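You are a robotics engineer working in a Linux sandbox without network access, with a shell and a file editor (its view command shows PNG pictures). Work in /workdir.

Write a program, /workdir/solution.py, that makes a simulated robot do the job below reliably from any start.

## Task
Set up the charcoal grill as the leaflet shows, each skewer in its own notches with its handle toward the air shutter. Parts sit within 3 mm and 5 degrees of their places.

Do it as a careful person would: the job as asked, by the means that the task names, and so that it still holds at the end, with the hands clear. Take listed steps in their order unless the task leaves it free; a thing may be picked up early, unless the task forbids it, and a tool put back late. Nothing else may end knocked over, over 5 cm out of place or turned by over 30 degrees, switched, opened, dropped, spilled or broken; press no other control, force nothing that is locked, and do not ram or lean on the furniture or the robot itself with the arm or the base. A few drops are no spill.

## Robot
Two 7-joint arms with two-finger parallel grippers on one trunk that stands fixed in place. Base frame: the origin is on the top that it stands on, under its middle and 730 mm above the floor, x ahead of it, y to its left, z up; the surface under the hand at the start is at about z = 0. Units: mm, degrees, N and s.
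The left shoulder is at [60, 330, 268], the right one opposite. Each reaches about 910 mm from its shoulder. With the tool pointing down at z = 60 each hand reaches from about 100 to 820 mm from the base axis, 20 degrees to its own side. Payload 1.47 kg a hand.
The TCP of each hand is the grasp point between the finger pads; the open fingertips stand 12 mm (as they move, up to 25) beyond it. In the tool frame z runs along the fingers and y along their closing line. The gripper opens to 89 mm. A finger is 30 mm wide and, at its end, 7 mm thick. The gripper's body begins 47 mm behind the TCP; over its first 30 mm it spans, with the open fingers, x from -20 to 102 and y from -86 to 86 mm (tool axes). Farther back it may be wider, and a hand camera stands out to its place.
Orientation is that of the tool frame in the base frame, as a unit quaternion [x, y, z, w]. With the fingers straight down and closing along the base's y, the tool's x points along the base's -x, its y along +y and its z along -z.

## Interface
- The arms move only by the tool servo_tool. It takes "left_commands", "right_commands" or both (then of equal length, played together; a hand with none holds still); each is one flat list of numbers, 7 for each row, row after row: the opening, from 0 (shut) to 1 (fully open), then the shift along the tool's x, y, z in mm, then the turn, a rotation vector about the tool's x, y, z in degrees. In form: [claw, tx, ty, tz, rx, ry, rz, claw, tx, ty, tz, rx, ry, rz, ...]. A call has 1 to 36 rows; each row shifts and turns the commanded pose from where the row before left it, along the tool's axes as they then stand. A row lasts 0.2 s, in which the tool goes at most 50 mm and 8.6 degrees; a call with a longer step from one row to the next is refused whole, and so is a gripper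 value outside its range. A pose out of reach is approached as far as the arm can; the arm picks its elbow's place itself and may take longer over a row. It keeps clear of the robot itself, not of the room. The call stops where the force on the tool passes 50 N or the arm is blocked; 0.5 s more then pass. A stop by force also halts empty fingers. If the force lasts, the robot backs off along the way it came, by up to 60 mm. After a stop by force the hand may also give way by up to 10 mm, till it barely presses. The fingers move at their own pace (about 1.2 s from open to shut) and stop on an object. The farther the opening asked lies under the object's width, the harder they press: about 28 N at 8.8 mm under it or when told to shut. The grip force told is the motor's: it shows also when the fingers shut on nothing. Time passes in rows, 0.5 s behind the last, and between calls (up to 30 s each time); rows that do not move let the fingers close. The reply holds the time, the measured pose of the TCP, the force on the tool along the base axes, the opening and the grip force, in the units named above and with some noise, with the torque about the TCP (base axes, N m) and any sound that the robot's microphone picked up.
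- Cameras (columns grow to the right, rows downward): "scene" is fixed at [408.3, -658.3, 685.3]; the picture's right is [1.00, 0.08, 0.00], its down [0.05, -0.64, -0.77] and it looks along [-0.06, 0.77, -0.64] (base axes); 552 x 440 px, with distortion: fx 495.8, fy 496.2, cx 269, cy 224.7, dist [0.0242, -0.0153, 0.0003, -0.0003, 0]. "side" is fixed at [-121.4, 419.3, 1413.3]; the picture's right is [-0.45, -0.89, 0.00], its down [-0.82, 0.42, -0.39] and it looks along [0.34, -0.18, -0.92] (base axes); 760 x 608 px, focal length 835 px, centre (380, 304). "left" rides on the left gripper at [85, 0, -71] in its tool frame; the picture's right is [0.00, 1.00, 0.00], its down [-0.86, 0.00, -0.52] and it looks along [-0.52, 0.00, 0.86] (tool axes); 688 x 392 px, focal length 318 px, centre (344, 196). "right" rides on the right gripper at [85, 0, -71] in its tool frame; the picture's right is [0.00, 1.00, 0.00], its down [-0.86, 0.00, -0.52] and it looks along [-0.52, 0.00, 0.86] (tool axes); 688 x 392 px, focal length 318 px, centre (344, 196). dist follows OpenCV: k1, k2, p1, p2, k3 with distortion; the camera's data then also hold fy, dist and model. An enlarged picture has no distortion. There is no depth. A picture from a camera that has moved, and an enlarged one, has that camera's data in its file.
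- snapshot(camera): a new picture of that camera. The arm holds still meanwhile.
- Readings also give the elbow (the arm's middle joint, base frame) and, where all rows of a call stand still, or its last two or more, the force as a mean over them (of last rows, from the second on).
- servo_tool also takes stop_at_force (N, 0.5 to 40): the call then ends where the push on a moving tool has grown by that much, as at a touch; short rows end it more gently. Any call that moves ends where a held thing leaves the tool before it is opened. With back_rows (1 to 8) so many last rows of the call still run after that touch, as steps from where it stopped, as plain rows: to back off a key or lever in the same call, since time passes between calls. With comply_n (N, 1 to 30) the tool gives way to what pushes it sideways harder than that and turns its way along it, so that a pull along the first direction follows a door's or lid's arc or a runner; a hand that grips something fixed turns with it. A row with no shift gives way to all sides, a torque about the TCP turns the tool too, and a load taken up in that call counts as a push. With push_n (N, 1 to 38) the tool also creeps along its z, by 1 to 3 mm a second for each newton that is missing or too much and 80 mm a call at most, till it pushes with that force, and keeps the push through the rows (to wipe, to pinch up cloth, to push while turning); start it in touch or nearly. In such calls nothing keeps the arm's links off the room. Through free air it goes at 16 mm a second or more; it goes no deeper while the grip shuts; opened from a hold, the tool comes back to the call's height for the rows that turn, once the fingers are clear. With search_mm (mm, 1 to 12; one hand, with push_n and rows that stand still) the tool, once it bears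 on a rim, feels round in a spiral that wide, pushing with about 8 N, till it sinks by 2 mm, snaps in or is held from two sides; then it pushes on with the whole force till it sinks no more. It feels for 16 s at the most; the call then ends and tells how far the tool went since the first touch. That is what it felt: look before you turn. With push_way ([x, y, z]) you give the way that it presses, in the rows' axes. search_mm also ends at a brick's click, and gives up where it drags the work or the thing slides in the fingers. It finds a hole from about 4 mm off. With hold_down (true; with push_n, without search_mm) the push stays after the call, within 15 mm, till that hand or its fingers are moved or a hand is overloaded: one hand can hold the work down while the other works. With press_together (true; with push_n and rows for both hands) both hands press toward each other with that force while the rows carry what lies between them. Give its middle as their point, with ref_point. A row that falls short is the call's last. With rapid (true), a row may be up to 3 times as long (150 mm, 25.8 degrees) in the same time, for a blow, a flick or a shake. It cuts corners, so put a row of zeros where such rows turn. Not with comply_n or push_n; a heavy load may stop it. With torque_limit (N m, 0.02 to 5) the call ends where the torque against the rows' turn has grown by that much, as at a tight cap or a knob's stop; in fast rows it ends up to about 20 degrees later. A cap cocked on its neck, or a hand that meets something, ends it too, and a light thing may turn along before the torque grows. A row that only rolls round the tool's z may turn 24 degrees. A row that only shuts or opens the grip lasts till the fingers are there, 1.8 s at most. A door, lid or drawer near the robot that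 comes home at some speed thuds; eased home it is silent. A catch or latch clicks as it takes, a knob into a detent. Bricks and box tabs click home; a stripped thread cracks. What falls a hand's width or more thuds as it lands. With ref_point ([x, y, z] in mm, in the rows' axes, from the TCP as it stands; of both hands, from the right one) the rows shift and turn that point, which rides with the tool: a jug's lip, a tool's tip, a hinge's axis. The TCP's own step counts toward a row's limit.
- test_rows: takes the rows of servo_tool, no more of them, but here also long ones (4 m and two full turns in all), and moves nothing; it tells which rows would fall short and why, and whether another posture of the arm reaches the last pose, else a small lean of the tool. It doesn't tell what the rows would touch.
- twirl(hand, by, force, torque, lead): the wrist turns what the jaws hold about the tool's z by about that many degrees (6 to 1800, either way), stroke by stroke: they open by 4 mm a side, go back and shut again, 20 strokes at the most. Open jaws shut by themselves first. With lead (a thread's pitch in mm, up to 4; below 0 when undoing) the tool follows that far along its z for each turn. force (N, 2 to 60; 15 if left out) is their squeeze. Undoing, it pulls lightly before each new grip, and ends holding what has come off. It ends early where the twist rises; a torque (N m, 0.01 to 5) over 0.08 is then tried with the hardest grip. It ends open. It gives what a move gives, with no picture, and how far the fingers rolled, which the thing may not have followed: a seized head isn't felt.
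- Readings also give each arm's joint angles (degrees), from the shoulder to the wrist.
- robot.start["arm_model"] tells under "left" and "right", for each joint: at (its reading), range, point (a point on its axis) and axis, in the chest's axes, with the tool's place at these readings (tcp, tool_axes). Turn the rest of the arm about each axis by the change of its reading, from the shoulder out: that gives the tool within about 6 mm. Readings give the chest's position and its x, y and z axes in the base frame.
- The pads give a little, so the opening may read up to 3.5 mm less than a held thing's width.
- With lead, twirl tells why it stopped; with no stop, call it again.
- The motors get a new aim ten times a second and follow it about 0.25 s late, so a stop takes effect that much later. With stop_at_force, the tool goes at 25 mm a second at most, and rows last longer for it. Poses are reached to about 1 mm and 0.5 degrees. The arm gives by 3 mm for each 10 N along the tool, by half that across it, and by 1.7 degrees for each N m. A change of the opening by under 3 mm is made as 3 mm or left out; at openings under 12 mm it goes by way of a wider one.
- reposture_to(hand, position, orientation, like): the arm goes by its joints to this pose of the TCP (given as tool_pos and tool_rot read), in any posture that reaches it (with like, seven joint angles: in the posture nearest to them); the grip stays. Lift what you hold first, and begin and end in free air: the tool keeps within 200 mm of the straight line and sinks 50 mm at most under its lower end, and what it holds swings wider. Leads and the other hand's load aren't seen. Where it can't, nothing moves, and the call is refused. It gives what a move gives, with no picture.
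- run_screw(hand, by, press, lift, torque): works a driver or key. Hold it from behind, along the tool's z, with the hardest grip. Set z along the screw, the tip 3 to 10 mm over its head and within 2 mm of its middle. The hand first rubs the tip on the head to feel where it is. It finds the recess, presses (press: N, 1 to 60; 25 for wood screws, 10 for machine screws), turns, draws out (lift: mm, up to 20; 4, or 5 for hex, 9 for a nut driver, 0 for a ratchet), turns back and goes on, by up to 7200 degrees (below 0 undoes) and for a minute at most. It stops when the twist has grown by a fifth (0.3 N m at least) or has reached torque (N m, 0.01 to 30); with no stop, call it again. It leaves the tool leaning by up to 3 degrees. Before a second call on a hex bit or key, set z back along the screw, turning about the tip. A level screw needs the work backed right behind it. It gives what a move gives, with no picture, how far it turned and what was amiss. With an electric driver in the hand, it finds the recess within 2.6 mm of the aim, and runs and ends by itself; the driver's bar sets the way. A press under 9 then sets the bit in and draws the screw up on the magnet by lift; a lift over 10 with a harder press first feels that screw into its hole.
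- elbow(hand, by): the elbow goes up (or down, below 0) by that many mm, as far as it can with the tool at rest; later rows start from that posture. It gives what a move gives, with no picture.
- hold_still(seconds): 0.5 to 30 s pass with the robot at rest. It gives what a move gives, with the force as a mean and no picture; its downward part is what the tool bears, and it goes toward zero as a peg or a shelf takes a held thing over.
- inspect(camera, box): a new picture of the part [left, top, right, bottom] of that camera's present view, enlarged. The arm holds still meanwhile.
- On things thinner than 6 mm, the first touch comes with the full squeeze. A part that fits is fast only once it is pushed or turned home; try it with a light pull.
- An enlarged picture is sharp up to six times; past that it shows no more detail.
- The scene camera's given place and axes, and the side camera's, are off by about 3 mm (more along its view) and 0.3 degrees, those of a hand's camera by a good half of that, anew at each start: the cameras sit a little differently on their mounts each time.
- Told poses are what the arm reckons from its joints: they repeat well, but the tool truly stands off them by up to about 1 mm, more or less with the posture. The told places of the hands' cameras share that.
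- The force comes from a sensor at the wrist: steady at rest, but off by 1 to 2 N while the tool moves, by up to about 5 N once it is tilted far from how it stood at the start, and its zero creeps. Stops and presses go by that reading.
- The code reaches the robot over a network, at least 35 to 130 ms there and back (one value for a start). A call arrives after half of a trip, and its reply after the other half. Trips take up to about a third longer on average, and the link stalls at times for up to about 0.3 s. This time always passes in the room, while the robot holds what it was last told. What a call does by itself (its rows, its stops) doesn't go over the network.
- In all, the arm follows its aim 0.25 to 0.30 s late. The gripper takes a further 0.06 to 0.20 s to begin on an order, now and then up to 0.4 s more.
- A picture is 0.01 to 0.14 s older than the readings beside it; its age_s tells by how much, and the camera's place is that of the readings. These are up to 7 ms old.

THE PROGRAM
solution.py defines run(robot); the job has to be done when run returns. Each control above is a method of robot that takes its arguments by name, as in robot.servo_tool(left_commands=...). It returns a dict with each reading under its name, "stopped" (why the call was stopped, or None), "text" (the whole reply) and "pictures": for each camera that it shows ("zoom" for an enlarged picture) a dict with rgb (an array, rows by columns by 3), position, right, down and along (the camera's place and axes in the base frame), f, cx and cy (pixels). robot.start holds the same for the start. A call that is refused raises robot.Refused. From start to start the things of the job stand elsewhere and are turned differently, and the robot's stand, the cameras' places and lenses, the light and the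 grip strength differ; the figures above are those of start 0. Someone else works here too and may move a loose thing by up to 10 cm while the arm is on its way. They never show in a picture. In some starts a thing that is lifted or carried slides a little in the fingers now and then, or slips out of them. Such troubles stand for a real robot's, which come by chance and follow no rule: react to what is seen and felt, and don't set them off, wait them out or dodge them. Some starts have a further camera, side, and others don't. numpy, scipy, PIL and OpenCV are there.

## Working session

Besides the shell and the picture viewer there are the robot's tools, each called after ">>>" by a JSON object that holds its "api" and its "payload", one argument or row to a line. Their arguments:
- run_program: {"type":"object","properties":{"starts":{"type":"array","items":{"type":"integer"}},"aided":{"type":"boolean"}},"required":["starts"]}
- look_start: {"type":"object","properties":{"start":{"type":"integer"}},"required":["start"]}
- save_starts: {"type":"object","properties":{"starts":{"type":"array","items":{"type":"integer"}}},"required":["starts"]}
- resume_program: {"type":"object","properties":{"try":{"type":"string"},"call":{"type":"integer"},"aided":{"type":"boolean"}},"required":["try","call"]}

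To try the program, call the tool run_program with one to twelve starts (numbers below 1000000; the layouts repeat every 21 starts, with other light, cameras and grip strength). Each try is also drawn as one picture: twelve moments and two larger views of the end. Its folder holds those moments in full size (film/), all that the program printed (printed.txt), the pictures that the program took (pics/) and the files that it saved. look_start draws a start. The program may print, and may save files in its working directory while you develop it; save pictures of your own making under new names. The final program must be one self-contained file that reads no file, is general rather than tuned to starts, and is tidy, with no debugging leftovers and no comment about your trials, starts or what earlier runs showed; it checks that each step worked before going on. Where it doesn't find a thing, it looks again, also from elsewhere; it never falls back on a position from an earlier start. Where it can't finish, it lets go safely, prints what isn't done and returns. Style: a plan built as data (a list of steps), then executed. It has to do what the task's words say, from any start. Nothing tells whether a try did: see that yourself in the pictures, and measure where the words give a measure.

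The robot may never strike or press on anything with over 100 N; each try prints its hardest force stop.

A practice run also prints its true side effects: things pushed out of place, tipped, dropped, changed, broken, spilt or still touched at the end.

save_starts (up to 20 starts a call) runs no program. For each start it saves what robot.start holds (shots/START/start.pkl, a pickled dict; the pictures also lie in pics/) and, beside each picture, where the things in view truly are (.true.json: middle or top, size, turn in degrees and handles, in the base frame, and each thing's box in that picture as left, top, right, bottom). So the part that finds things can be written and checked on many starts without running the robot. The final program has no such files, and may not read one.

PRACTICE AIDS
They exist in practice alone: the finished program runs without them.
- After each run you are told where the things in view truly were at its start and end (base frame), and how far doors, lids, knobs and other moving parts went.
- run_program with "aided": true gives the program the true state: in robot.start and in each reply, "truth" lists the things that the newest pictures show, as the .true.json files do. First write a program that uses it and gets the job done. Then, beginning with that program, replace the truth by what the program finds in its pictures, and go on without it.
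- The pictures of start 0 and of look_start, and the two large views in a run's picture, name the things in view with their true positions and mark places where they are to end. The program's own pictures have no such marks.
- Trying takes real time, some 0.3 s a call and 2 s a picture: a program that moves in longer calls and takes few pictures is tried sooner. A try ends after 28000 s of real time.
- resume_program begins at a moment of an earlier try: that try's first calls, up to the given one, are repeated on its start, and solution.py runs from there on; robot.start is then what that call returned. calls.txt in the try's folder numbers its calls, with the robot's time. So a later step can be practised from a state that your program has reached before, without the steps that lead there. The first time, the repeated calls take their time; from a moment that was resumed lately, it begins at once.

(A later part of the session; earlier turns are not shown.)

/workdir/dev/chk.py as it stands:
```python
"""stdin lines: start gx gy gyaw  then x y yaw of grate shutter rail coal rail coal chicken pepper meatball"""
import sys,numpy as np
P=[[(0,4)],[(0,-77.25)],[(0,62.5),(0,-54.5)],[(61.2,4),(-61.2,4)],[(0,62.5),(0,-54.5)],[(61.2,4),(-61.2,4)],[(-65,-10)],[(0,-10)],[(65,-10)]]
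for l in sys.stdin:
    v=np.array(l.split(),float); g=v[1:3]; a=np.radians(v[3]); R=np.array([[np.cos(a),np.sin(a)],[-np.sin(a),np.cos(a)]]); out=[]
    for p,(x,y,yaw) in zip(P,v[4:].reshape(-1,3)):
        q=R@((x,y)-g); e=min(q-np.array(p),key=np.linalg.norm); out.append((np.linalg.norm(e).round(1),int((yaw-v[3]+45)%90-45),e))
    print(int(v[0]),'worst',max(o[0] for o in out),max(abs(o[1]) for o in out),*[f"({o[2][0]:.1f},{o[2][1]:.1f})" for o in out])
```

>>> {"api": "run_program", "payload": {
  "starts": [126,127,128,129,130,131,132,134,136,137,138,139]
}}

```text
start 126: the program ran to its end; ended at 1142 s after 660 calls; force stops 0; side effects: none; picture: runs/056_start126/film.png
truly, at the start (base frame, mm): clay table grill middle [277.0, 135.0, 62.0], turned -97.0 degrees; iron fire grate middle [267.0, 525.0, 16.0], turned 117.0 degrees; air shutter middle [613.0, -119.0, 4.0], turned -63.0 degrees; notched rail middle [402.0, 452.0, 20.0], turned -89.0 degrees; charcoal stick middle [558.0, 72.0, 13.0], turned -92.0 degrees; notched rail middle [450.0, 453.0, 20.0], turned -89.0 degrees; charcoal stick middle [467.0, -201.0, 13.0], turned -40.0 degrees; chicken skewer middle [147.0, -68.0, 16.0], turned -98.0 degrees; pepper skewer middle [224.0, -196.0, 21.0], turned 22.0 degrees; meatball skewer middle [458.0, 62.0, 13.0], turned -35.0 degrees; shutter stand middle [445.0, -85.0, 20.0], turned -90.0 degrees; skewer plate middle [249.0, -155.0, 5.0], turned -99.0 degrees; leaflet middle [623.0, 449.0, 133.0], turned -81.0 degrees; rail holder middle [426.0, 453.0, 9.0], turned -89.0 degrees
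truly, at the end (base frame, mm): clay table grill middle [277.0, 135.0, 62.0], turned -97.0 degrees; iron fire grate middle [282.0, 134.0, 82.0], turned 83.0 degrees; air shutter middle [200.0, 144.0, 60.0], turned -97.0 degrees; notched rail middle [339.0, 128.0, 124.0], turned -97.0 degrees; charcoal stick middle [289.0, 195.0, 84.0], turned 84.0 degrees; notched rail middle [224.0, 142.0, 124.0], turned -97.0 degrees; charcoal stick middle [274.0, 74.0, 84.0], turned -97.0 degrees; chicken skewer middle [277.0, 200.0, 129.0], turned -97.0 degrees; pepper skewer middle [268.0, 136.0, 129.0], turned -97.0 degrees; meatball skewer middle [261.0, 71.0, 129.0], turned -97.0 degrees; skewer plate middle [249.0, -155.0, 5.0], turned -99.0 degrees; shutter stand middle [445.0, -85.0, 20.0], turned -90.0 degrees
first charcoal stick onto the grate: the charcoal stick has slid in the fingers
The grill is set up.

start 127: the program ran to its end; ended at 1330 s after 777 calls; force stops 0; side effects: none; picture: runs/056_start127/film.png
truly, at the start (base frame, mm): clay table grill middle [324.0, 239.0, 62.0], turned -97.0 degrees; iron fire grate middle [82.0, 538.0, 16.0], turned 112.0 degrees; air shutter middle [544.0, 183.0, 4.0], turned 26.0 degrees; notched rail middle [342.0, 572.0, 20.0], turned -97.0 degrees; charcoal stick middle [349.0, -217.0, 13.0], turned -86.0 degrees; notched rail middle [390.0, 566.0, 20.0], turned -97.0 degrees; charcoal stick middle [442.0, -72.0, 13.0], turned 157.0 degrees; chicken skewer middle [191.0, -92.0, 21.0], turned -106.0 degrees; pepper skewer middle [187.0, -230.0, 17.0], turned 23.0 degrees; meatball skewer middle [205.0, 1.0, 21.0], turned -116.0 degrees; shutter stand middle [445.0, 15.0, 20.0], turned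 -90.0 degrees; skewer plate middle [204.0, -95.0, 5.0], turned -106.0 degrees
truly, at the end (base frame, mm): clay table grill middle [324.0, 239.0, 62.0], turned -97.0 degrees; iron fire grate middle [328.0, 237.0, 82.0], turned -96.0 degrees; air shutter middle [246.0, 248.0, 60.0], turned -97.0 degrees; notched rail middle [385.0, 231.0, 124.0], turned 83.0 degrees; charcoal stick middle [320.0, 178.0, 84.0], turned -96.0 degrees; notched rail middle [269.0, 246.0, 124.0], turned -97.0 degrees; charcoal stick middle [335.0, 298.0, 84.0], turned 83.0 degrees; chicken skewer middle [322.0, 304.0, 129.0], turned -97.0 degrees; pepper skewer middle [314.0, 240.0, 129.0], turned -97.0 degrees; meatball skewer middle [306.0, 176.0, 129.0], turned -97.0 degrees; shutter stand middle [445.0, 15.0, 20.0], turned -90.0 degrees; skewer plate middle [204.0, -95.0, 5.0], turned -106.0 degrees
grate onto the ledges: the grate slipped out of the fingers
first charcoal stick onto the grate: the charcoal stick has been moved
back rail into its brackets: the rail slipped out of the fingers
back rail into its brackets: the rail slipped out of the fingers
The grill is set up.

start 128: the program ran to its end; ended at 1074 s after 642 calls; force stops 0; side effects: none; picture: runs/056_start128/film.png
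truly, at the start (base frame, mm): clay table grill middle [249.0, 237.0, 62.0], turned -77.0 degrees; iron fire grate middle [100.0, 587.0, 16.0], turned -48.0 degrees; air shutter middle [415.0, 130.0, 4.0], turned -174.0 degrees; notched rail middle [322.0, 566.0, 20.0], turned -81.0 degrees; charcoal stick middle [509.0, 122.0, 13.0], turned -62.0 degrees; notched rail middle [463.0, 461.0, 12.0], turned -83.0 degrees; charcoal stick middle [414.0, -90.0, 13.0], turned 72.0 degrees; chicken skewer middle [181.0, -155.0, 21.0], turned -118.0 degrees; pepper skewer middle [634.0, 15.0, 13.0], turned 148.0 degrees; meatball skewer middle [496.0, 217.0, 13.0], turned 92.0 degrees; shutter stand middle [445.0, 15.0, 20.0], turned -90.0 degrees; leaflet middle [620.0, 526.0, 133.0], turned -90.0 degrees; rail holder middle [346.0, 570.0, 9.0], turned -81.0 degrees; skewer plate middle [261.0, -76.0, 5.0], turned -98.0 degrees
truly, at the end (base frame, mm): clay table grill middle [249.0, 237.0, 62.0], turned -77.0 degrees; iron fire grate middle [254.0, 237.0, 82.0], turned -77.0 degrees; air shutter middle [173.0, 219.0, 60.0], turned -77.0 degrees; notched rail middle [196.0, 225.0, 124.0], turned 103.0 degrees; charcoal stick middle [239.0, 297.0, 84.0], turned -77.0 degrees; notched rail middle [310.0, 251.0, 124.0], turned -77.0 degrees; charcoal stick middle [267.0, 177.0, 84.0], turned 103.0 degrees; chicken skewer middle [226.0, 297.0, 129.0], turned -77.0 degrees; pepper skewer middle [240.0, 235.0, 129.0], turned -77.0 degrees; meatball skewer middle [254.0, 171.0, 129.0], turned -77.0 degrees; shutter stand middle [445.0, 15.0, 20.0], turned -90.0 degrees; skewer plate middle [261.0, -76.0, 5.0], turned -98.0 degrees
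The grill is set up.

start 129: the program ran to its end; ended at 983 s after 565 calls; force stops 0; side effects: none; picture: runs/056_start129/film.png
truly, at the start (base frame, mm): clay table grill middle [291.0, 243.0, 62.0], turned -94.0 degrees; iron fire grate middle [117.0, 562.0, 16.0], turned -146.0 degrees; air shutter middle [401.0, -239.0, 4.0], turned 66.0 degrees; notched rail middle [303.0, 609.0, 20.0], turned -93.0 degrees; charcoal stick middle [490.0, -126.0, 13.0], turned -94.0 degrees; notched rail middle [450.0, 591.0, 12.0], turned 72.0 degrees; charcoal stick middle [645.0, -76.0, 13.0], turned -100.0 degrees; chicken skewer middle [462.0, 265.0, 13.0], turned -3.0 degrees; pepper skewer middle [141.0, 53.0, 13.0], turned 161.0 degrees; meatball skewer middle [572.0, 7.0, 13.0], turned -8.0 degrees; leaflet middle [632.0, 394.0, 133.0], turned -84.0 degrees; shutter stand middle [445.0, 15.0, 20.0], turned -90.0 degrees; skewer plate middle [295.0, -60.0, 5.0], turned -90.0 degrees
truly, at the end (base frame, mm): clay table grill middle [291.0, 243.0, 62.0], turned -94.0 degrees; iron fire grate middle [296.0, 243.0, 82.0], turned 86.0 degrees; air shutter middle [214.0, 248.0, 60.0], turned -94.0 degrees; notched rail middle [354.0, 239.0, 124.0], turned -94.0 degrees; charcoal stick middle [299.0, 303.0, 84.0], turned -93.0 degrees; notched rail middle [236.0, 247.0, 124.0], turned 86.0 degrees; charcoal stick middle [292.0, 183.0, 84.0], turned 86.0 degrees; chicken skewer middle [284.0, 309.0, 129.0], turned -93.0 degrees; pepper skewer middle [283.0, 243.0, 129.0], turned -94.0 degrees; meatball skewer middle [276.0, 179.0, 129.0], turned -94.0 degrees; shutter stand middle [445.0, 15.0, 20.0], turned -90.0 degrees; leaflet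 middle [632.0, 394.0, 133.0], turned -84.0 degrees; skewer plate middle [295.0, -60.0, 5.0], turned -90.0 degrees
The grill is set up.

start 130: the program ran to its end; ended at 887 s after 530 calls; force stops 0; side effects: none; picture: runs/056_start130/film.png
truly, at the start (base frame, mm): clay table grill middle [298.0, 271.0, 62.0], turned -161.0 degrees; iron fire grate middle [138.0, 595.0, 16.0], turned 99.0 degrees; air shutter middle [611.0, 152.0, 4.0], turned -55.0 degrees; notched rail middle [380.0, 582.0, 20.0], turned -83.0 degrees; charcoal stick middle [544.0, 5.0, 13.0], turned 168.0 degrees; notched rail middle [428.0, 588.0, 20.0], turned -83.0 degrees; charcoal stick middle [417.0, -267.0, 13.0], turned -172.0 degrees; chicken skewer middle [296.0, -222.0, 13.0], turned 92.0 degrees; pepper skewer middle [302.0, 102.0, 13.0], turned 97.0 degrees; meatball skewer middle [208.0, -28.0, 21.0], turned -78.0 degrees; shutter stand middle [445.0, 15.0, 20.0], turned -90.0 degrees; skewer plate middle [236.0, -91.0, 5.0], turned -78.0 degrees; leaflet middle [584.0, 554.0, 133.0], turned -91.0 degrees
truly, at the end (base frame, mm): clay table grill middle [298.0, 271.0, 62.0], turned -161.0 degrees; iron fire grate middle [300.0, 267.0, 82.0], turned 19.0 degrees; air shutter middle [273.0, 345.0, 60.0], turned -161.0 degrees; notched rail middle [318.0, 212.0, 124.0], turned -161.0 degrees; charcoal stick middle [357.0, 286.0, 84.0], turned -162.0 degrees; notched rail middle [280.0, 323.0, 124.0], turned -162.0 degrees; charcoal stick middle [240.0, 247.0, 84.0], turned -162.0 degrees; chicken skewer middle [357.0, 300.0, 129.0], turned 19.0 degrees; pepper skewer middle [295.0, 279.0, 129.0], turned -162.0 degrees; meatball skewer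 middle [233.0, 259.0, 129.0], turned -161.0 degrees; shutter stand middle [445.0, 15.0, 20.0], turned -90.0 degrees; skewer plate middle [236.0, -91.0, 5.0], turned -78.0 degrees
The grill is set up.

start 131: the program ran to its end; ended at 1066 s after 654 calls; force stops 0; side effects: none; picture: runs/056_start131/film.png
truly, at the start (base frame, mm): clay table grill middle [296.0, 256.0, 62.0], turned -91.0 degrees; iron fire grate middle [158.0, 588.0, 16.0], turned 100.0 degrees; air shutter middle [522.0, 180.0, 4.0], turned 4.0 degrees; notched rail middle [257.0, 643.0, 12.0], turned -84.0 degrees; charcoal stick middle [588.0, 65.0, 13.0], turned -20.0 degrees; notched rail middle [438.0, 279.0, 12.0], turned 92.0 degrees; charcoal stick middle [551.0, -89.0, 13.0], turned -80.0 degrees; chicken skewer middle [356.0, -127.0, 13.0], turned -173.0 degrees; pepper skewer middle [250.0, -177.0, 22.0], turned -142.0 degrees; meatball skewer middle [173.0, 11.0, 24.0], turned 119.0 degrees; shutter stand middle [445.0, 15.0, 20.0], turned -90.0 degrees; skewer plate middle [238.0, -72.0, 5.0], turned -88.0 degrees; leaflet middle [622.0, 529.0, 133.0], turned -82.0 degrees; rail holder middle [375.0, 550.0, 9.0], turned -90.0 degrees
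truly, at the end (base frame, mm): clay table grill middle [296.0, 256.0, 62.0], turned -91.0 degrees; iron fire grate middle [301.0, 257.0, 82.0], turned -91.0 degrees; air shutter middle [218.0, 258.0, 60.0], turned -91.0 degrees; notched rail middle [241.0, 257.0, 124.0], turned -91.0 degrees; charcoal stick middle [301.0, 318.0, 84.0], turned -91.0 degrees; notched rail middle [359.0, 255.0, 124.0], turned 89.0 degrees; charcoal stick middle [299.0, 196.0, 84.0], turned -91.0 degrees; chicken skewer middle [288.0, 321.0, 129.0], turned -91.0 degrees; pepper skewer middle [287.0, 256.0, 129.0], turned -91.0 degrees; meatball skewer middle [285.0, 192.0, 129.0], turned -91.0 degrees; shutter stand middle [445.0, 15.0, 20.0], turned -90.0 degrees; skewer plate middle [238.0, -72.0, 5.0], turned -88.0 degrees
second charcoal stick onto the grate: the charcoal stick has been moved
meatball skewer into the right notches: the meatball skewer slipped out of the fingers
The grill is set up.

start 132: the program ran to its end; ended at 998 s after 616 calls; force stops 0; side effects: none; picture: runs/056_start132/film.png
truly, at the start (base frame, mm): clay table grill middle [257.0, 248.0, 62.0], turned -92.0 degrees; iron fire grate middle [106.0, 595.0, 16.0], turned -22.0 degrees; air shutter middle [255.0, -235.0, 4.0], turned 141.0 degrees; notched rail middle [481.0, 357.0, 12.0], turned 80.0 degrees; charcoal stick middle [403.0, 148.0, 13.0], turned -114.0 degrees; notched rail middle [464.0, 644.0, 12.0], turned 83.0 degrees; charcoal stick middle [502.0, -126.0, 13.0], turned 148.0 degrees; chicken skewer middle [397.0, -187.0, 13.0], turned 6.0 degrees; pepper skewer middle [165.0, -80.0, 20.0], turned 100.0 degrees; meatball skewer middle [187.0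, 65.0, 13.0], turned -103.0 degrees; shutter stand middle [445.0, 15.0, 20.0], turned -90.0 degrees; skewer plate middle [249.0, -80.0, 5.0], turned -95.0 degrees; rail holder middle [375.0, 550.0, 9.0], turned -90.0 degrees; leaflet middle [623.0, 536.0, 133.0], turned -89.0 degrees
truly, at the end (base frame, mm): clay table grill middle [257.0, 248.0, 62.0], turned -92.0 degrees; iron fire grate middle [261.0, 249.0, 82.0], turned -92.0 degrees; air shutter middle [179.0, 251.0, 60.0], turned -92.0 degrees; notched rail middle [319.0, 246.0, 124.0], turned 88.0 degrees; charcoal stick middle [263.0, 309.0, 84.0], turned -92.0 degrees; notched rail middle [202.0, 250.0, 124.0], turned -92.0 degrees; charcoal stick middle [258.0, 187.0, 84.0], turned 88.0 degrees; chicken skewer middle [251.0, 314.0, 129.0], turned -92.0 degrees; pepper skewer middle [248.0, 248.0, 129.0], turned -92.0 degrees; meatball skewer middle [244.0, 184.0, 129.0], turned 88.0 degrees; shutter stand middle [445.0, 15.0, 20.0], turned -90.0 degrees; skewer plate middle [249.0, -80.0, 5.0], turned -95.0 degrees
The grill is set up.

start 134: the program ran to its end; ended at 1079 s after 638 calls; force stops 0; side effects: none; picture: runs/056_start134/film.png
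truly, at the start (base frame, mm): clay table grill middle [268.0, 190.0, 62.0], turned -89.0 degrees; iron fire grate middle [206.0, 577.0, 16.0], turned 37.0 degrees; air shutter middle [570.0, 71.0, 4.0], turned 172.0 degrees; notched rail middle [395.0, 522.0, 20.0], turned -81.0 degrees; charcoal stick middle [557.0, -124.0, 13.0], turned -90.0 degrees; notched rail middle [442.0, 529.0, 20.0], turned -81.0 degrees; charcoal stick middle [484.0, -160.0, 13.0], turned -7.0 degrees; chicken skewer middle [258.0, -115.0, 21.0], turned -88.0 degrees; pepper skewer middle [544.0, -257.0, 13.0], turned -92.0 degrees; meatball skewer middle [241.0, -24.0, 21.0], turned -87.0 degrees; shutter stand middle [445.0, -35.0, 20.0], turned -90.0 degrees; skewer plate middle [259.0, -90.0, 5.0], turned -87.0 degrees; leaflet middle [634.0, 400.0, 133.0], turned -84.0 degrees
truly, at the end (base frame, mm): clay table grill middle [268.0, 190.0, 62.0], turned -89.0 degrees; iron fire grate middle [273.0, 191.0, 82.0], turned 91.0 degrees; air shutter middle [190.0, 189.0, 60.0], turned -89.0 degrees; notched rail middle [330.0, 192.0, 124.0], turned -89.0 degrees; charcoal stick middle [272.0, 129.0, 84.0], turned -89.0 degrees; notched rail middle [213.0, 189.0, 124.0], turned -89.0 degrees; charcoal stick middle [271.0, 252.0, 84.0], turned 91.0 degrees; chicken skewer middle [257.0, 255.0, 129.0], turned -89.0 degrees; pepper skewer middle [259.0, 191.0, 129.0], turned -89.0 degrees; meatball skewer middle [259.0, 126.0, 129.0], turned -89.0 degrees; shutter stand middle [445.0, -35.0, 20.0], turned -90.0 degrees; skewer plate middle [259.0, -90.0, 5.0], turned -87.0 degrees; leaflet middle [634.0, 400.0, 133.0], turned -84.0 degrees
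meatball skewer into the right notches: the meatball skewer slipped out of the fingers
The grill is set up.

start 136: the program ran to its end; ended at 2458 s after 1344 calls; force stops 0; side effects: none; picture: runs/056_start136/film.png
truly, at the start (base frame, mm): clay table grill middle [251.0, 241.0, 62.0], turned -107.0 degrees; iron fire grate middle [190.0, 523.0, 16.0], turned 167.0 degrees; air shutter middle [577.0, -33.0, 4.0], turned 154.0 degrees; notched rail middle [351.0, 550.0, 20.0], turned -90.0 degrees; charcoal stick middle [561.0, -111.0, 13.0], turned -171.0 degrees; notched rail middle [457.0, 527.0, 12.0], turned -87.0 degrees; charcoal stick middle [452.0, -208.0, 13.0], turned 84.0 degrees; chicken skewer middle [555.0, 229.0, 13.0], turned 137.0 degrees; pepper skewer middle [177.0, -109.0, 17.0], turned -116.0 degrees; meatball skewer middle [288.0, -266.0, 13.0], turned -142.0 degrees; skewer plate middle [271.0, -57.0, 5.0], turned -88.0 degrees; shutter stand middle [445.0, 15.0, 20.0], turned -90.0 degrees
truly, at the end (base frame, mm): clay table grill middle [251.0, 241.0, 62.0], turned -107.0 degrees; iron fire grate middle [255.0, 240.0, 82.0], turned 73.0 degrees; air shutter middle [177.0, 264.0, 60.0], turned -107.0 degrees; notched rail middle [311.0, 223.0, 124.0], turned -107.0 degrees; charcoal stick middle [273.0, 298.0, 84.0], turned -107.0 degrees; notched rail middle [199.0, 258.0, 124.0], turned 73.0 degrees; charcoal stick middle [237.0, 181.0, 84.0], turned -107.0 degrees; chicken skewer middle [262.0, 306.0, 129.0], turned -107.0 degrees; pepper skewer middle [244.0, 243.0, 129.0], turned -107.0 degrees; meatball skewer middle [223.0, 183.0, 129.0], turned -107.0 degrees; skewer plate middle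 [271.0, -57.0, 5.0], turned -88.0 degrees; shutter stand middle [445.0, 15.0, 20.0], turned -90.0 degrees
air shutter into its guides: the right arm falls short
air shutter into its guides: the right arm falls short
air shutter into its guides: the right arm falls short
air shutter into its guides: the right arm falls short
air shutter into its guides: the right arm falls short
air shutter into its guides: the right arm falls short
air shutter into its guides: the air shutter has slid in the fingers
air shutter into its guides: the air shutter slipped out of the fingers
air shutter into its guides: the air shutter has slid in the fingers
second charcoal stick onto the grate: the fingers missed the charcoal stick
pepper skewer into the middle notches: the pepper skewer slipped out of the fingers
pepper skewer into the middle notches: the pepper skewer is not in its place
The grill is set up.

start 137: the program ran to its end; ended at 1153 s after 626 calls; force stops 0; side effects: none; picture: runs/056_start137/film.png
truly, at the start (base frame, mm): clay table grill middle [276.0, 236.0, 62.0], turned 92.0 degrees; iron fire grate middle [121.0, 567.0, 16.0], turned 102.0 degrees; air shutter middle [518.0, 135.0, 4.0], turned 132.0 degrees; notched rail middle [456.0, 472.0, 12.0], turned 87.0 degrees; charcoal stick middle [484.0, -155.0, 13.0], turned -100.0 degrees; notched rail middle [251.0, 569.0, 12.0], turned 83.0 degrees; charcoal stick middle [405.0, -109.0, 13.0], turned 71.0 degrees; chicken skewer middle [262.0, -53.0, 21.0], turned -89.0 degrees; pepper skewer middle [226.0, -187.0, 13.0], turned 90.0 degrees; meatball skewer middle [260.0, 14.0, 21.0], turned -89.0 degrees; shutter stand middle [445.0, 15.0, 20.0], turned -90.0 degrees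; skewer plate middle [276.0, -53.0, 5.0], turned -89.0 degrees
truly, at the end (base frame, mm): clay table grill middle [276.0, 236.0, 62.0], turned 92.0 degrees; iron fire grate middle [274.0, 235.0, 82.0], turned 92.0 degrees; air shutter middle [354.0, 240.0, 60.0], turned 92.0 degrees; notched rail middle [214.0, 234.0, 124.0], turned -88.0 degrees; charcoal stick middle [270.0, 298.0, 84.0], turned 92.0 degrees; notched rail middle [331.0, 238.0, 124.0], turned 92.0 degrees; charcoal stick middle [275.0, 175.0, 84.0], turned 92.0 degrees; chicken skewer middle [290.0, 172.0, 129.0], turned 92.0 degrees; pepper skewer middle [286.0, 237.0, 129.0], turned -88.0 degrees; meatball skewer middle [284.0, 301.0, 129.0], turned 92.0 degrees; shutter stand middle [445.0, 15.0, 20.0], turned -90.0 degrees; skewer plate middle [276.0, -53.0, 5.0], turned -89.0 degrees; rail holder middle [375.0, 550.0, 9.0], turned -90.0 degrees
pepper skewer into the middle notches: the pepper skewer slipped out of the fingers
The grill is set up.

start 138: the program ran to its end; ended at 1102 s after 627 calls; force stops 0; side effects: none; picture: runs/056_start138/film.png
truly, at the start (base frame, mm): clay table grill middle [253.0, 187.0, 62.0], turned 178.0 degrees; iron fire grate middle [238.0, 508.0, 16.0], turned 79.0 degrees; air shutter middle [398.0, 24.0, 4.0], turned 85.0 degrees; notched rail middle [453.0, 380.0, 12.0], turned -96.0 degrees; charcoal stick middle [418.0, -277.0, 13.0], turned -116.0 degrees; notched rail middle [399.0, 450.0, 20.0], turned -90.0 degrees; charcoal stick middle [644.0, -204.0, 13.0], turned 147.0 degrees; chicken skewer middle [216.0, -174.0, 21.0], turned -76.0 degrees; pepper skewer middle [229.0, -258.0, 21.0], turned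 72.0 degrees; meatball skewer middle [150.0, -92.0, 21.0], turned -105.0 degrees; shutter stand middle [406.0, -65.0, 20.0], turned -67.0 degrees; skewer plate middle [230.0, -171.0, 5.0], turned -76.0 degrees; leaflet middle [620.0, 276.0, 133.0], turned -94.0 degrees
truly, at the end (base frame, mm): clay table grill middle [253.0, 187.0, 62.0], turned 178.0 degrees; iron fire grate middle [253.0, 183.0, 82.0], turned -2.0 degrees; air shutter middle [256.0, 265.0, 60.0], turned 178.0 degrees; notched rail middle [251.0, 125.0, 124.0], turned 178.0 degrees; charcoal stick middle [316.0, 181.0, 84.0], turned 178.0 degrees; notched rail middle [255.0, 242.0, 124.0], turned 178.0 degrees; charcoal stick middle [192.0, 185.0, 84.0], turned 178.0 degrees; chicken skewer middle [318.0, 194.0, 129.0], turned 178.0 degrees; pepper skewer middle [254.0, 196.0, 129.0], turned 178.0 degrees; meatball skewer middle [189.0, 199.0, 129.0], turned 178.0 degrees; rail holder middle [375.0, 450.0, 9.0], turned -90.0 degrees; shutter stand middle [406.0, -65.0, 20.0], turned -67.0 degrees
The grill is set up.

start 139: the program ran to its end; ended at 1481 s after 875 calls; force stops 0; side effects: none; picture: runs/056_start139/film.png
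truly, at the start (base frame, mm): clay table grill middle [263.0, 246.0, 62.0], turned -84.0 degrees; iron fire grate middle [229.0, 600.0, 16.0], turned -86.0 degrees; air shutter middle [460.0, -122.0, 4.0], turned -66.0 degrees; notched rail middle [414.0, 536.0, 20.0], turned -87.0 degrees; charcoal stick middle [440.0, 193.0, 13.0], turned -96.0 degrees; notched rail middle [461.0, 539.0, 20.0], turned -87.0 degrees; charcoal stick middle [643.0, 97.0, 13.0], turned -172.0 degrees; chicken skewer middle [196.0, -123.0, 21.0], turned -18.0 degrees; pepper skewer middle [305.0, -242.0, 13.0], turned -21.0 degrees; meatball skewer middle [149.0, 12.0, 21.0], turned 111.0 degrees; shutter stand middle [445.0, 15.0, 20.0], turned -90.0 degrees; leaflet middle [633.0, 482.0, 133.0], turned -92.0 degrees; rail holder middle [437.0, 537.0, 9.0], turned -87.0 degrees; skewer plate middle [216.0, -65.0, 5.0], turned -74.0 degrees
truly, at the end (base frame, mm): clay table grill middle [263.0, 246.0, 62.0], turned -84.0 degrees; iron fire grate middle [269.0, 247.0, 82.0], turned -84.0 degrees; air shutter middle [186.0, 238.0, 60.0], turned -84.0 degrees; notched rail middle [326.0, 253.0, 124.0], turned -85.0 degrees; charcoal stick middle [262.0, 307.0, 84.0], turned -85.0 degrees; notched rail middle [209.0, 241.0, 124.0], turned 96.0 degrees; charcoal stick middle [274.0, 185.0, 84.0], turned -84.0 degrees; chicken skewer middle [247.0, 310.0, 129.0], turned -85.0 degrees; pepper skewer middle [254.0, 246.0, 129.0], turned -85.0 degrees; meatball skewer middle [254.0, 180.0, 129.0], turned -84.0 degrees; shutter stand middle [445.0, 15.0, 20.0], turned -90.0 degrees; skewer plate middle [216.0, -65.0, 5.0], turned -74.0 degrees
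air shutter into its guides: the air shutter or something beside it has been moved
air shutter into its guides: the air shutter does not go in
pepper skewer into the middle notches: the pepper skewer or something beside it has been moved
pepper skewer into the middle notches: the fingers missed the pepper skewer
The grill is set up.
```

```bash
cd /workdir; cat > /tmp/56.txt <<'EOF'
126 277 135 -97 282 134 83 200 144 -97 339 128 -97 289 195 84 224 142 -97 274 74 -97 277 200 -97 268 136 -97 261 71 -97
127 324 239 -97 328 237 -96 246 248 -97 385 231 83 320 178 -96 269 246 -97 335 298 83 322 304 -97 314 240 -97 306 176 -97
128 249 237 -77 254 237 -77 173 219 -77 196 225 103 239 297 -77 310 251 -77 267 177 103 226 297 -77 240 235 -77 254 171 -77
129 291 243 -94 296 243 86 214 248 -94 354 239 -94 299 303 -93 236 247 86 292 183 86 284 309 -93 283 243 -94 276 179 -94
130 298 271 -161 300 267 19 273 345 -161 318 212 -161 357 286 -162 280 323 -162 240 247 -162 357 300 19 295 279 -162 233 259 -161
131 296 256 -91 301 257 -91 218 258 -91 241 257 -91 301 318 -91 359 255 89 299 196 -91 288 321 -91 287 256 -91 285 192 -91
132 257 248 -92 261 249 -92 179 251 -92 319 246 88 263 309 -92 202 250 -92 258 187 88 251 314 -92 248 248 -92 244 184 88
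134 268 190 -89 273 191 91 190 189 -89 330 192 -89 272 129 -89 213 189 -89 271 252 91 257 255 -89 259 191 -89 259 126 -89
136 251 241 -107 255 240 73 177 264 -107 311 223 -107 273 298 -107 199 258 73 237 181 -107 262 306 -107 244 243 -107 223 183 -107
137 276 236 92 274 235 92 354 240 92 214 234 -88 270 298 92 331 238 92 275 175 92 290 172 92 286 237 -88 284 301 92
138 253 187 178 253 183 -2 256 265 178 251 125 178 316 181 178 255 242 178 192 185 178 318 194 178 254 196 178 189 199 178
139 263 246 -84 269 247 -84 186 238 -84 326 253 -85 262 307 -85 209 241 96 274 185 -84 247 310 -85 254 246 -85 254 180 -84
EOF
cat /tmp/56.txt >> dev/ends.txt; python3 dev/chk.py < /tmp/56.txt;  grep -hE "PLACED (chick|pepp|meat)" runs/056_start13[0269]/log.txt runs/056_start137/log.txt | sed -E 's/ +/ /g' | cut -c1-110
```

```text
126 worst 2.1 1 (0.4,1.1) (0.5,-0.3) (-0.6,-0.1) (0.2,0.6) (-0.5,1.0) (-0.3,0.5) (0.5,2.1) (0.1,0.9) (0.5,1.9)
127 worst 1.5 1 (1.5,0.2) (0.6,-1.3) (0.5,-1.0) (-0.2,-0.5) (-0.2,-0.9) (1.3,-0.3) (0.7,0.1) (0.2,-0.0) (-0.3,-0.2)
128 worst 1.7 0 (1.1,0.9) (0.4,-0.9) (-0.2,0.2) (0.5,-0.2) (0.1,0.1) (1.3,0.0) (1.4,1.1) (-0.1,0.8) (0.4,0.0)
129 worst 2.1 1 (-0.3,1.0) (0.4,0.1) (-0.4,0.6) (0.8,-0.2) (-0.2,-0.6) (-1.4,1.2) (-0.4,-1.6) (0.6,2.0) (-0.1,-0.5)
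130 worst 1.8 1 (-0.6,0.4) (-0.5,-0.9) (0.3,-0.2) (0.5,1.0) (0.1,-0.5) (1.5,-0.2) (-0.2,1.8) (0.2,1.5) (0.4,0.2)
131 worst 1.5 0 (-1.1,1.0) (-0.6,-0.8) (-0.0,-0.5) (-0.9,-0.1) (-0.1,0.5) (-1.3,0.0) (0.1,0.9) (0.2,1.0) (-0.8,0.1)
132 worst 1.9 0 (-1.1,-0.0) (-0.3,-0.8) (-0.2,-0.5) (0.0,-0.1) (-0.1,-0.5) (-0.3,-0.9) (-0.8,1.7) (0.3,1.0) (-0.6,-0.8)
134 worst 1.5 0 (-0.9,1.0) (-0.4,-0.8) (-0.9,-0.5) (-0.1,-1.1) (0.0,-0.5) (-0.7,0.1) (-0.2,0.1) (-1.2,1.0) (-1.2,-0.1)
136 worst 2.7 0 (-0.2,0.1) (-0.4,-0.2) (-0.3,0.1) (0.3,0.4) (-1.1,-0.2) (0.3,0.2) (-0.4,1.5) (0.1,2.7) (-1.3,0.2)
137 worst 2.2 0 (-0.9,-2.0) (1.3,-0.8) (0.2,-0.5) (1.0,-0.2) (0.1,-0.5) (0.3,-0.9) (0.6,-1.8) (0.7,-0.0) (-0.3,-0.3)
138 worst 2.0 0 (-0.1,-0.0) (-0.3,-0.8) (-0.2,-0.5) (-2.0,-0.2) (-0.1,-0.5) (-0.3,0.1) (0.3,0.7) (-0.7,1.0) (-0.6,0.2)
139 worst 5.9 1 (-0.4,2.1) (-0.1,-0.2) (-0.4,0.9) (0.4,1.4) (-0.7,0.3) (0.6,0.6) (-0.3,0.8) (-0.9,1.0) (-0.3,-5.8)
[407 704s] PLACED chicken skewer into the left notches [ 0.56 0.13 0.02 0.29 -0.07 0.11] 0.33 True
[448 768s] PLACED pepper skewer into the middle notches [ 0.17 0.9 0.8 0.27 -0.16 -0.23] 0.39 True
[530 887s] PLACED meatball skewer into the right notches [ 0.96 0.32 -1.08 0.06 -0.05 -0.16] 0.41 True
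[484 806s] PLACED chicken skewer into the left notches [-0.23 1.01 -0.24 0.47 -0.05 -0.11] 0.31 True
[533 877s] PLACED pepper skewer into the middle notches [-0.25 0.87 0.56 0.16 -0.11 0.19] 0.4 True
[616 998s] PLACED meatball skewer into the right notches [-0.44 -0.98 -0.58 0.23 0.07 0.08] 0.35 True
[1074 2018s] PLACED chicken skewer into the left notches [-0.34 1.45 -0.7 0.09 0.09 -0.16] 0.33 True
[1168 2182s] PLACED pepper skewer into the middle notches [-0.35 -3.02 -0.71 0.41 0.08 0.47] 0.4 True
[1177 2199s] PLACED pepper skewer into the middle notches [-0.36 -2.69 -0.16 0.39 0.08 0.49] 0.37 True
[1191 2227s] PLACED pepper skewer into the middle notches [-0.33 -2.94 -0.18 0.3 0.15 0.45] 0.35 True
[1249 2320s] PLACED pepper skewer into the middle notches [ 0.25 1.45 -0.13 0.26 0.02 -0.13] 0.37 True
[1336 2458s] PLACED meatball skewer into the right notches [-0.27 -0.62 -0.09 -0.11 0.09 -0.01] 0.36 True
[640 1084s] PLACED chicken skewer into the left notches [-0.03 -1.23 0.01 0.12 0.08 -0.16] 0.31 True
[758 1296s] PLACED pepper skewer into the middle notches [-0.06 -0.43 0.32 -0.11 0.11 -0.22] 0.31 True
[875 1481s] PLACED meatball skewer into the right notches [-0.16 -2.02 -0.62 0.1 0.04 0.2 ] 0.17 True
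[482 908s] PLACED chicken skewer into the left notches [ 0.74 -0.83 0.05 0.35 0.02 0.01] 0.23 True
[563 1040s] PLACED pepper skewer into the middle notches [-0.93 1.01 0.3 0.09 -0.12 -0.03] 0.28 True
[626 1152s] PLACED meatball skewer into the right notches [-0.46 1.48 -0.96 0.09 -0.03 0.08] 0.36 True
```

```bash
cd /workdir; awk -F'[][ ]' '$2>758' runs/056_start139/log.txt | grep -v still | cut -c1-150; grep snapshot runs/056_start139/calls.txt | tail -8 | tr '\n' ';'
```

```text
[772 1341s] seen meatball skewer [138.    9.   20.3] 110.6 up [-0.  0.  1.] 0.23
[772 1341s] choose meatball skewer right 5 0 cost 0.1 pick [0.1 0.1] put [0. 0.]
[775 1348s] from above [ 2.47  0.74  0.27  2.6  -0.    0.04]
[779 1356s] before grasp [-1.08  1.77  0.42  1.67  0.   -0.14] 0.21
[781 1359s] at grasp [-0.33 -0.36  0.13  0.01 -0.07  0.22] [ 0.7 -1.1  0.2]
[787 1366s] squeeze [0.2, 0.1, 0.1, 0.1, 0.1] 25.7
[794 1374s] squeeze [0.2, 0.2, 0.3, 0.6, 0.8] 24.8
[801 1381s] squeeze [0.9, 1.2, 0.2, 0.5, 0.9] 24.1
[807 1388s] squeeze [0.8, 0.6, 0.4, 0.4, 1.1] 24.1
[809 1390s] in hand [1.01 1.13 0.17] [-0.33  0.23 -0.07] 0.05 0.05 [ 0.5 -0.9 -0.2]
[817 1403s] squeeze [0.7, 1.0, 0.8, 1.1, 0.8] 24.1
[819 1404s] in hand [ 0.85  0.58 -0.4 ] [-0.33  0.23 -0.07] 0.05 0.06 [ 0.4 -1.3 -0.1]
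[819 1404s] grill [-0.72 -3.2   0.81 -0.01  0.01  0.01] 0.16
[825 1415s] squeeze [0.6, 1.1, 0.7, 0.9, 1.3] 24.1
[831 1421s] squeeze [0.7, 0.6, 0.0, 1.0, 0.6] 24.1
[832 1421s] in hand [0.86 0.86 0.02] [-0.33  0.23 -0.07] 0.06 0.07 [ 0.7 -1.1 -0.1]
[832 1421s] grill [ 1.13  0.07  1.24 -0.08  0.03  0.03] 0.16
[838 1428s] squeeze [0.8, 0.6, 0.7, 1.1, 0.9] 24.1
[844 1434s] squeeze [0.7, 0.9, 0.6, 0.8, 0.3] 24.1
[850 1440s] squeeze [0.2, 0.6, 0.3, 0.9, 0.9] 24.1
[857 1447s] squeeze [0.8, 1.1, 1.0, 0.4, 0.8] 24.1
[857 1447s] entry [ 0.47  0.06 -0.2   0.25 -0.12 -0.34] [ 0.4 -1.1  0. ] [0.19 0.06 0.01]
[858 1450s] lowered [-0.25  0.38 -1.23 -0.23 -0.44  0.23] [ 0.4 -1.2  0.3] [0.21 0.06 0.01]
[875 1481s] PLACED meatball skewer into the right notches [-0.16 -2.02 -0.62  0.1   0.04  0.2 ] 0.17 True
[875 1481s] cpu 192.02
772 1341.3 s snapshot;775 1347.9 s snapshot;779 1355.8 s snapshot;809 1389.8 s snapshot;819 1404.5 s snapshot;832 1421.2 s snapshot;871 1474.8 s snapshot;875 1481.0 s snapshot;
```

```bash
cd /workdir; ls; ls src dev; wc -l src/*; ls runs | tail -30
```

```text
dev
pics
runs
shots
solution.py
src
start0
v
dev:
a.py
base.py
build.py
chk.py
cs.sh
drop.py
ed.py
ends.txt
g1.py
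g_fing.py
g_grill.py
g_parts.py
geofit.py
grillpar.pkl
hooks.py
k.py
k0.py
known.pkl
leaf.py
leaf2.py
lg.sh
lib.py
mk_known.py
mont.py
mounts.pkl
only_survey.py
ov.py
py
res.py
rp.py
rs.sh
sm.sh
soft.py
survey_tail.py
sv.py
t0.py
t1.py
t2.py
t3.py
t4.py
t5.py
t_back.py
t_coal.py
t_edge.py
t_edge2.py
t_fall.py
t_far.py
t_find.py
t_hand.py
t_inh.py
t_inh2.py
t_load.py
t_low.py
t_meet.py
t_meet2.py
t_pick.py
t_plan.py
t_rank.py
t_shut.py
t_sim.py
t_skew.py
t_slide.py
t_soft.py
tl.py
tr.py
x1.py
x2.py
x3.py
z.py

src:
a_geometry.py
b_shapes.py
c_arm.py
c_things.py
d_search.py
d_vision.py
f_body.py
g_scene.py
h_job.py
   122 src/a_geometry.py
   117 src/b_shapes.py
   121 src/c_arm.py
   231 src/c_things.py
   298 src/d_search.py
   213 src/d_vision.py
   246 src/f_body.py
   199 src/g_scene.py
   557 src/h_job.py
  2104 total
051_start109
051_start110
051_start111
051_start113
051_start115
051_start116
051_start117
052_start106
053_start106
054_start106
055_start118
055_start119
055_start120
055_start121
055_start122
055_start123
055_start124
055_start125
056_start126
056_start127
056_start128
056_start129
056_start130
056_start131
056_start132
056_start134
056_start136
056_start137
056_start138
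056_start139
```

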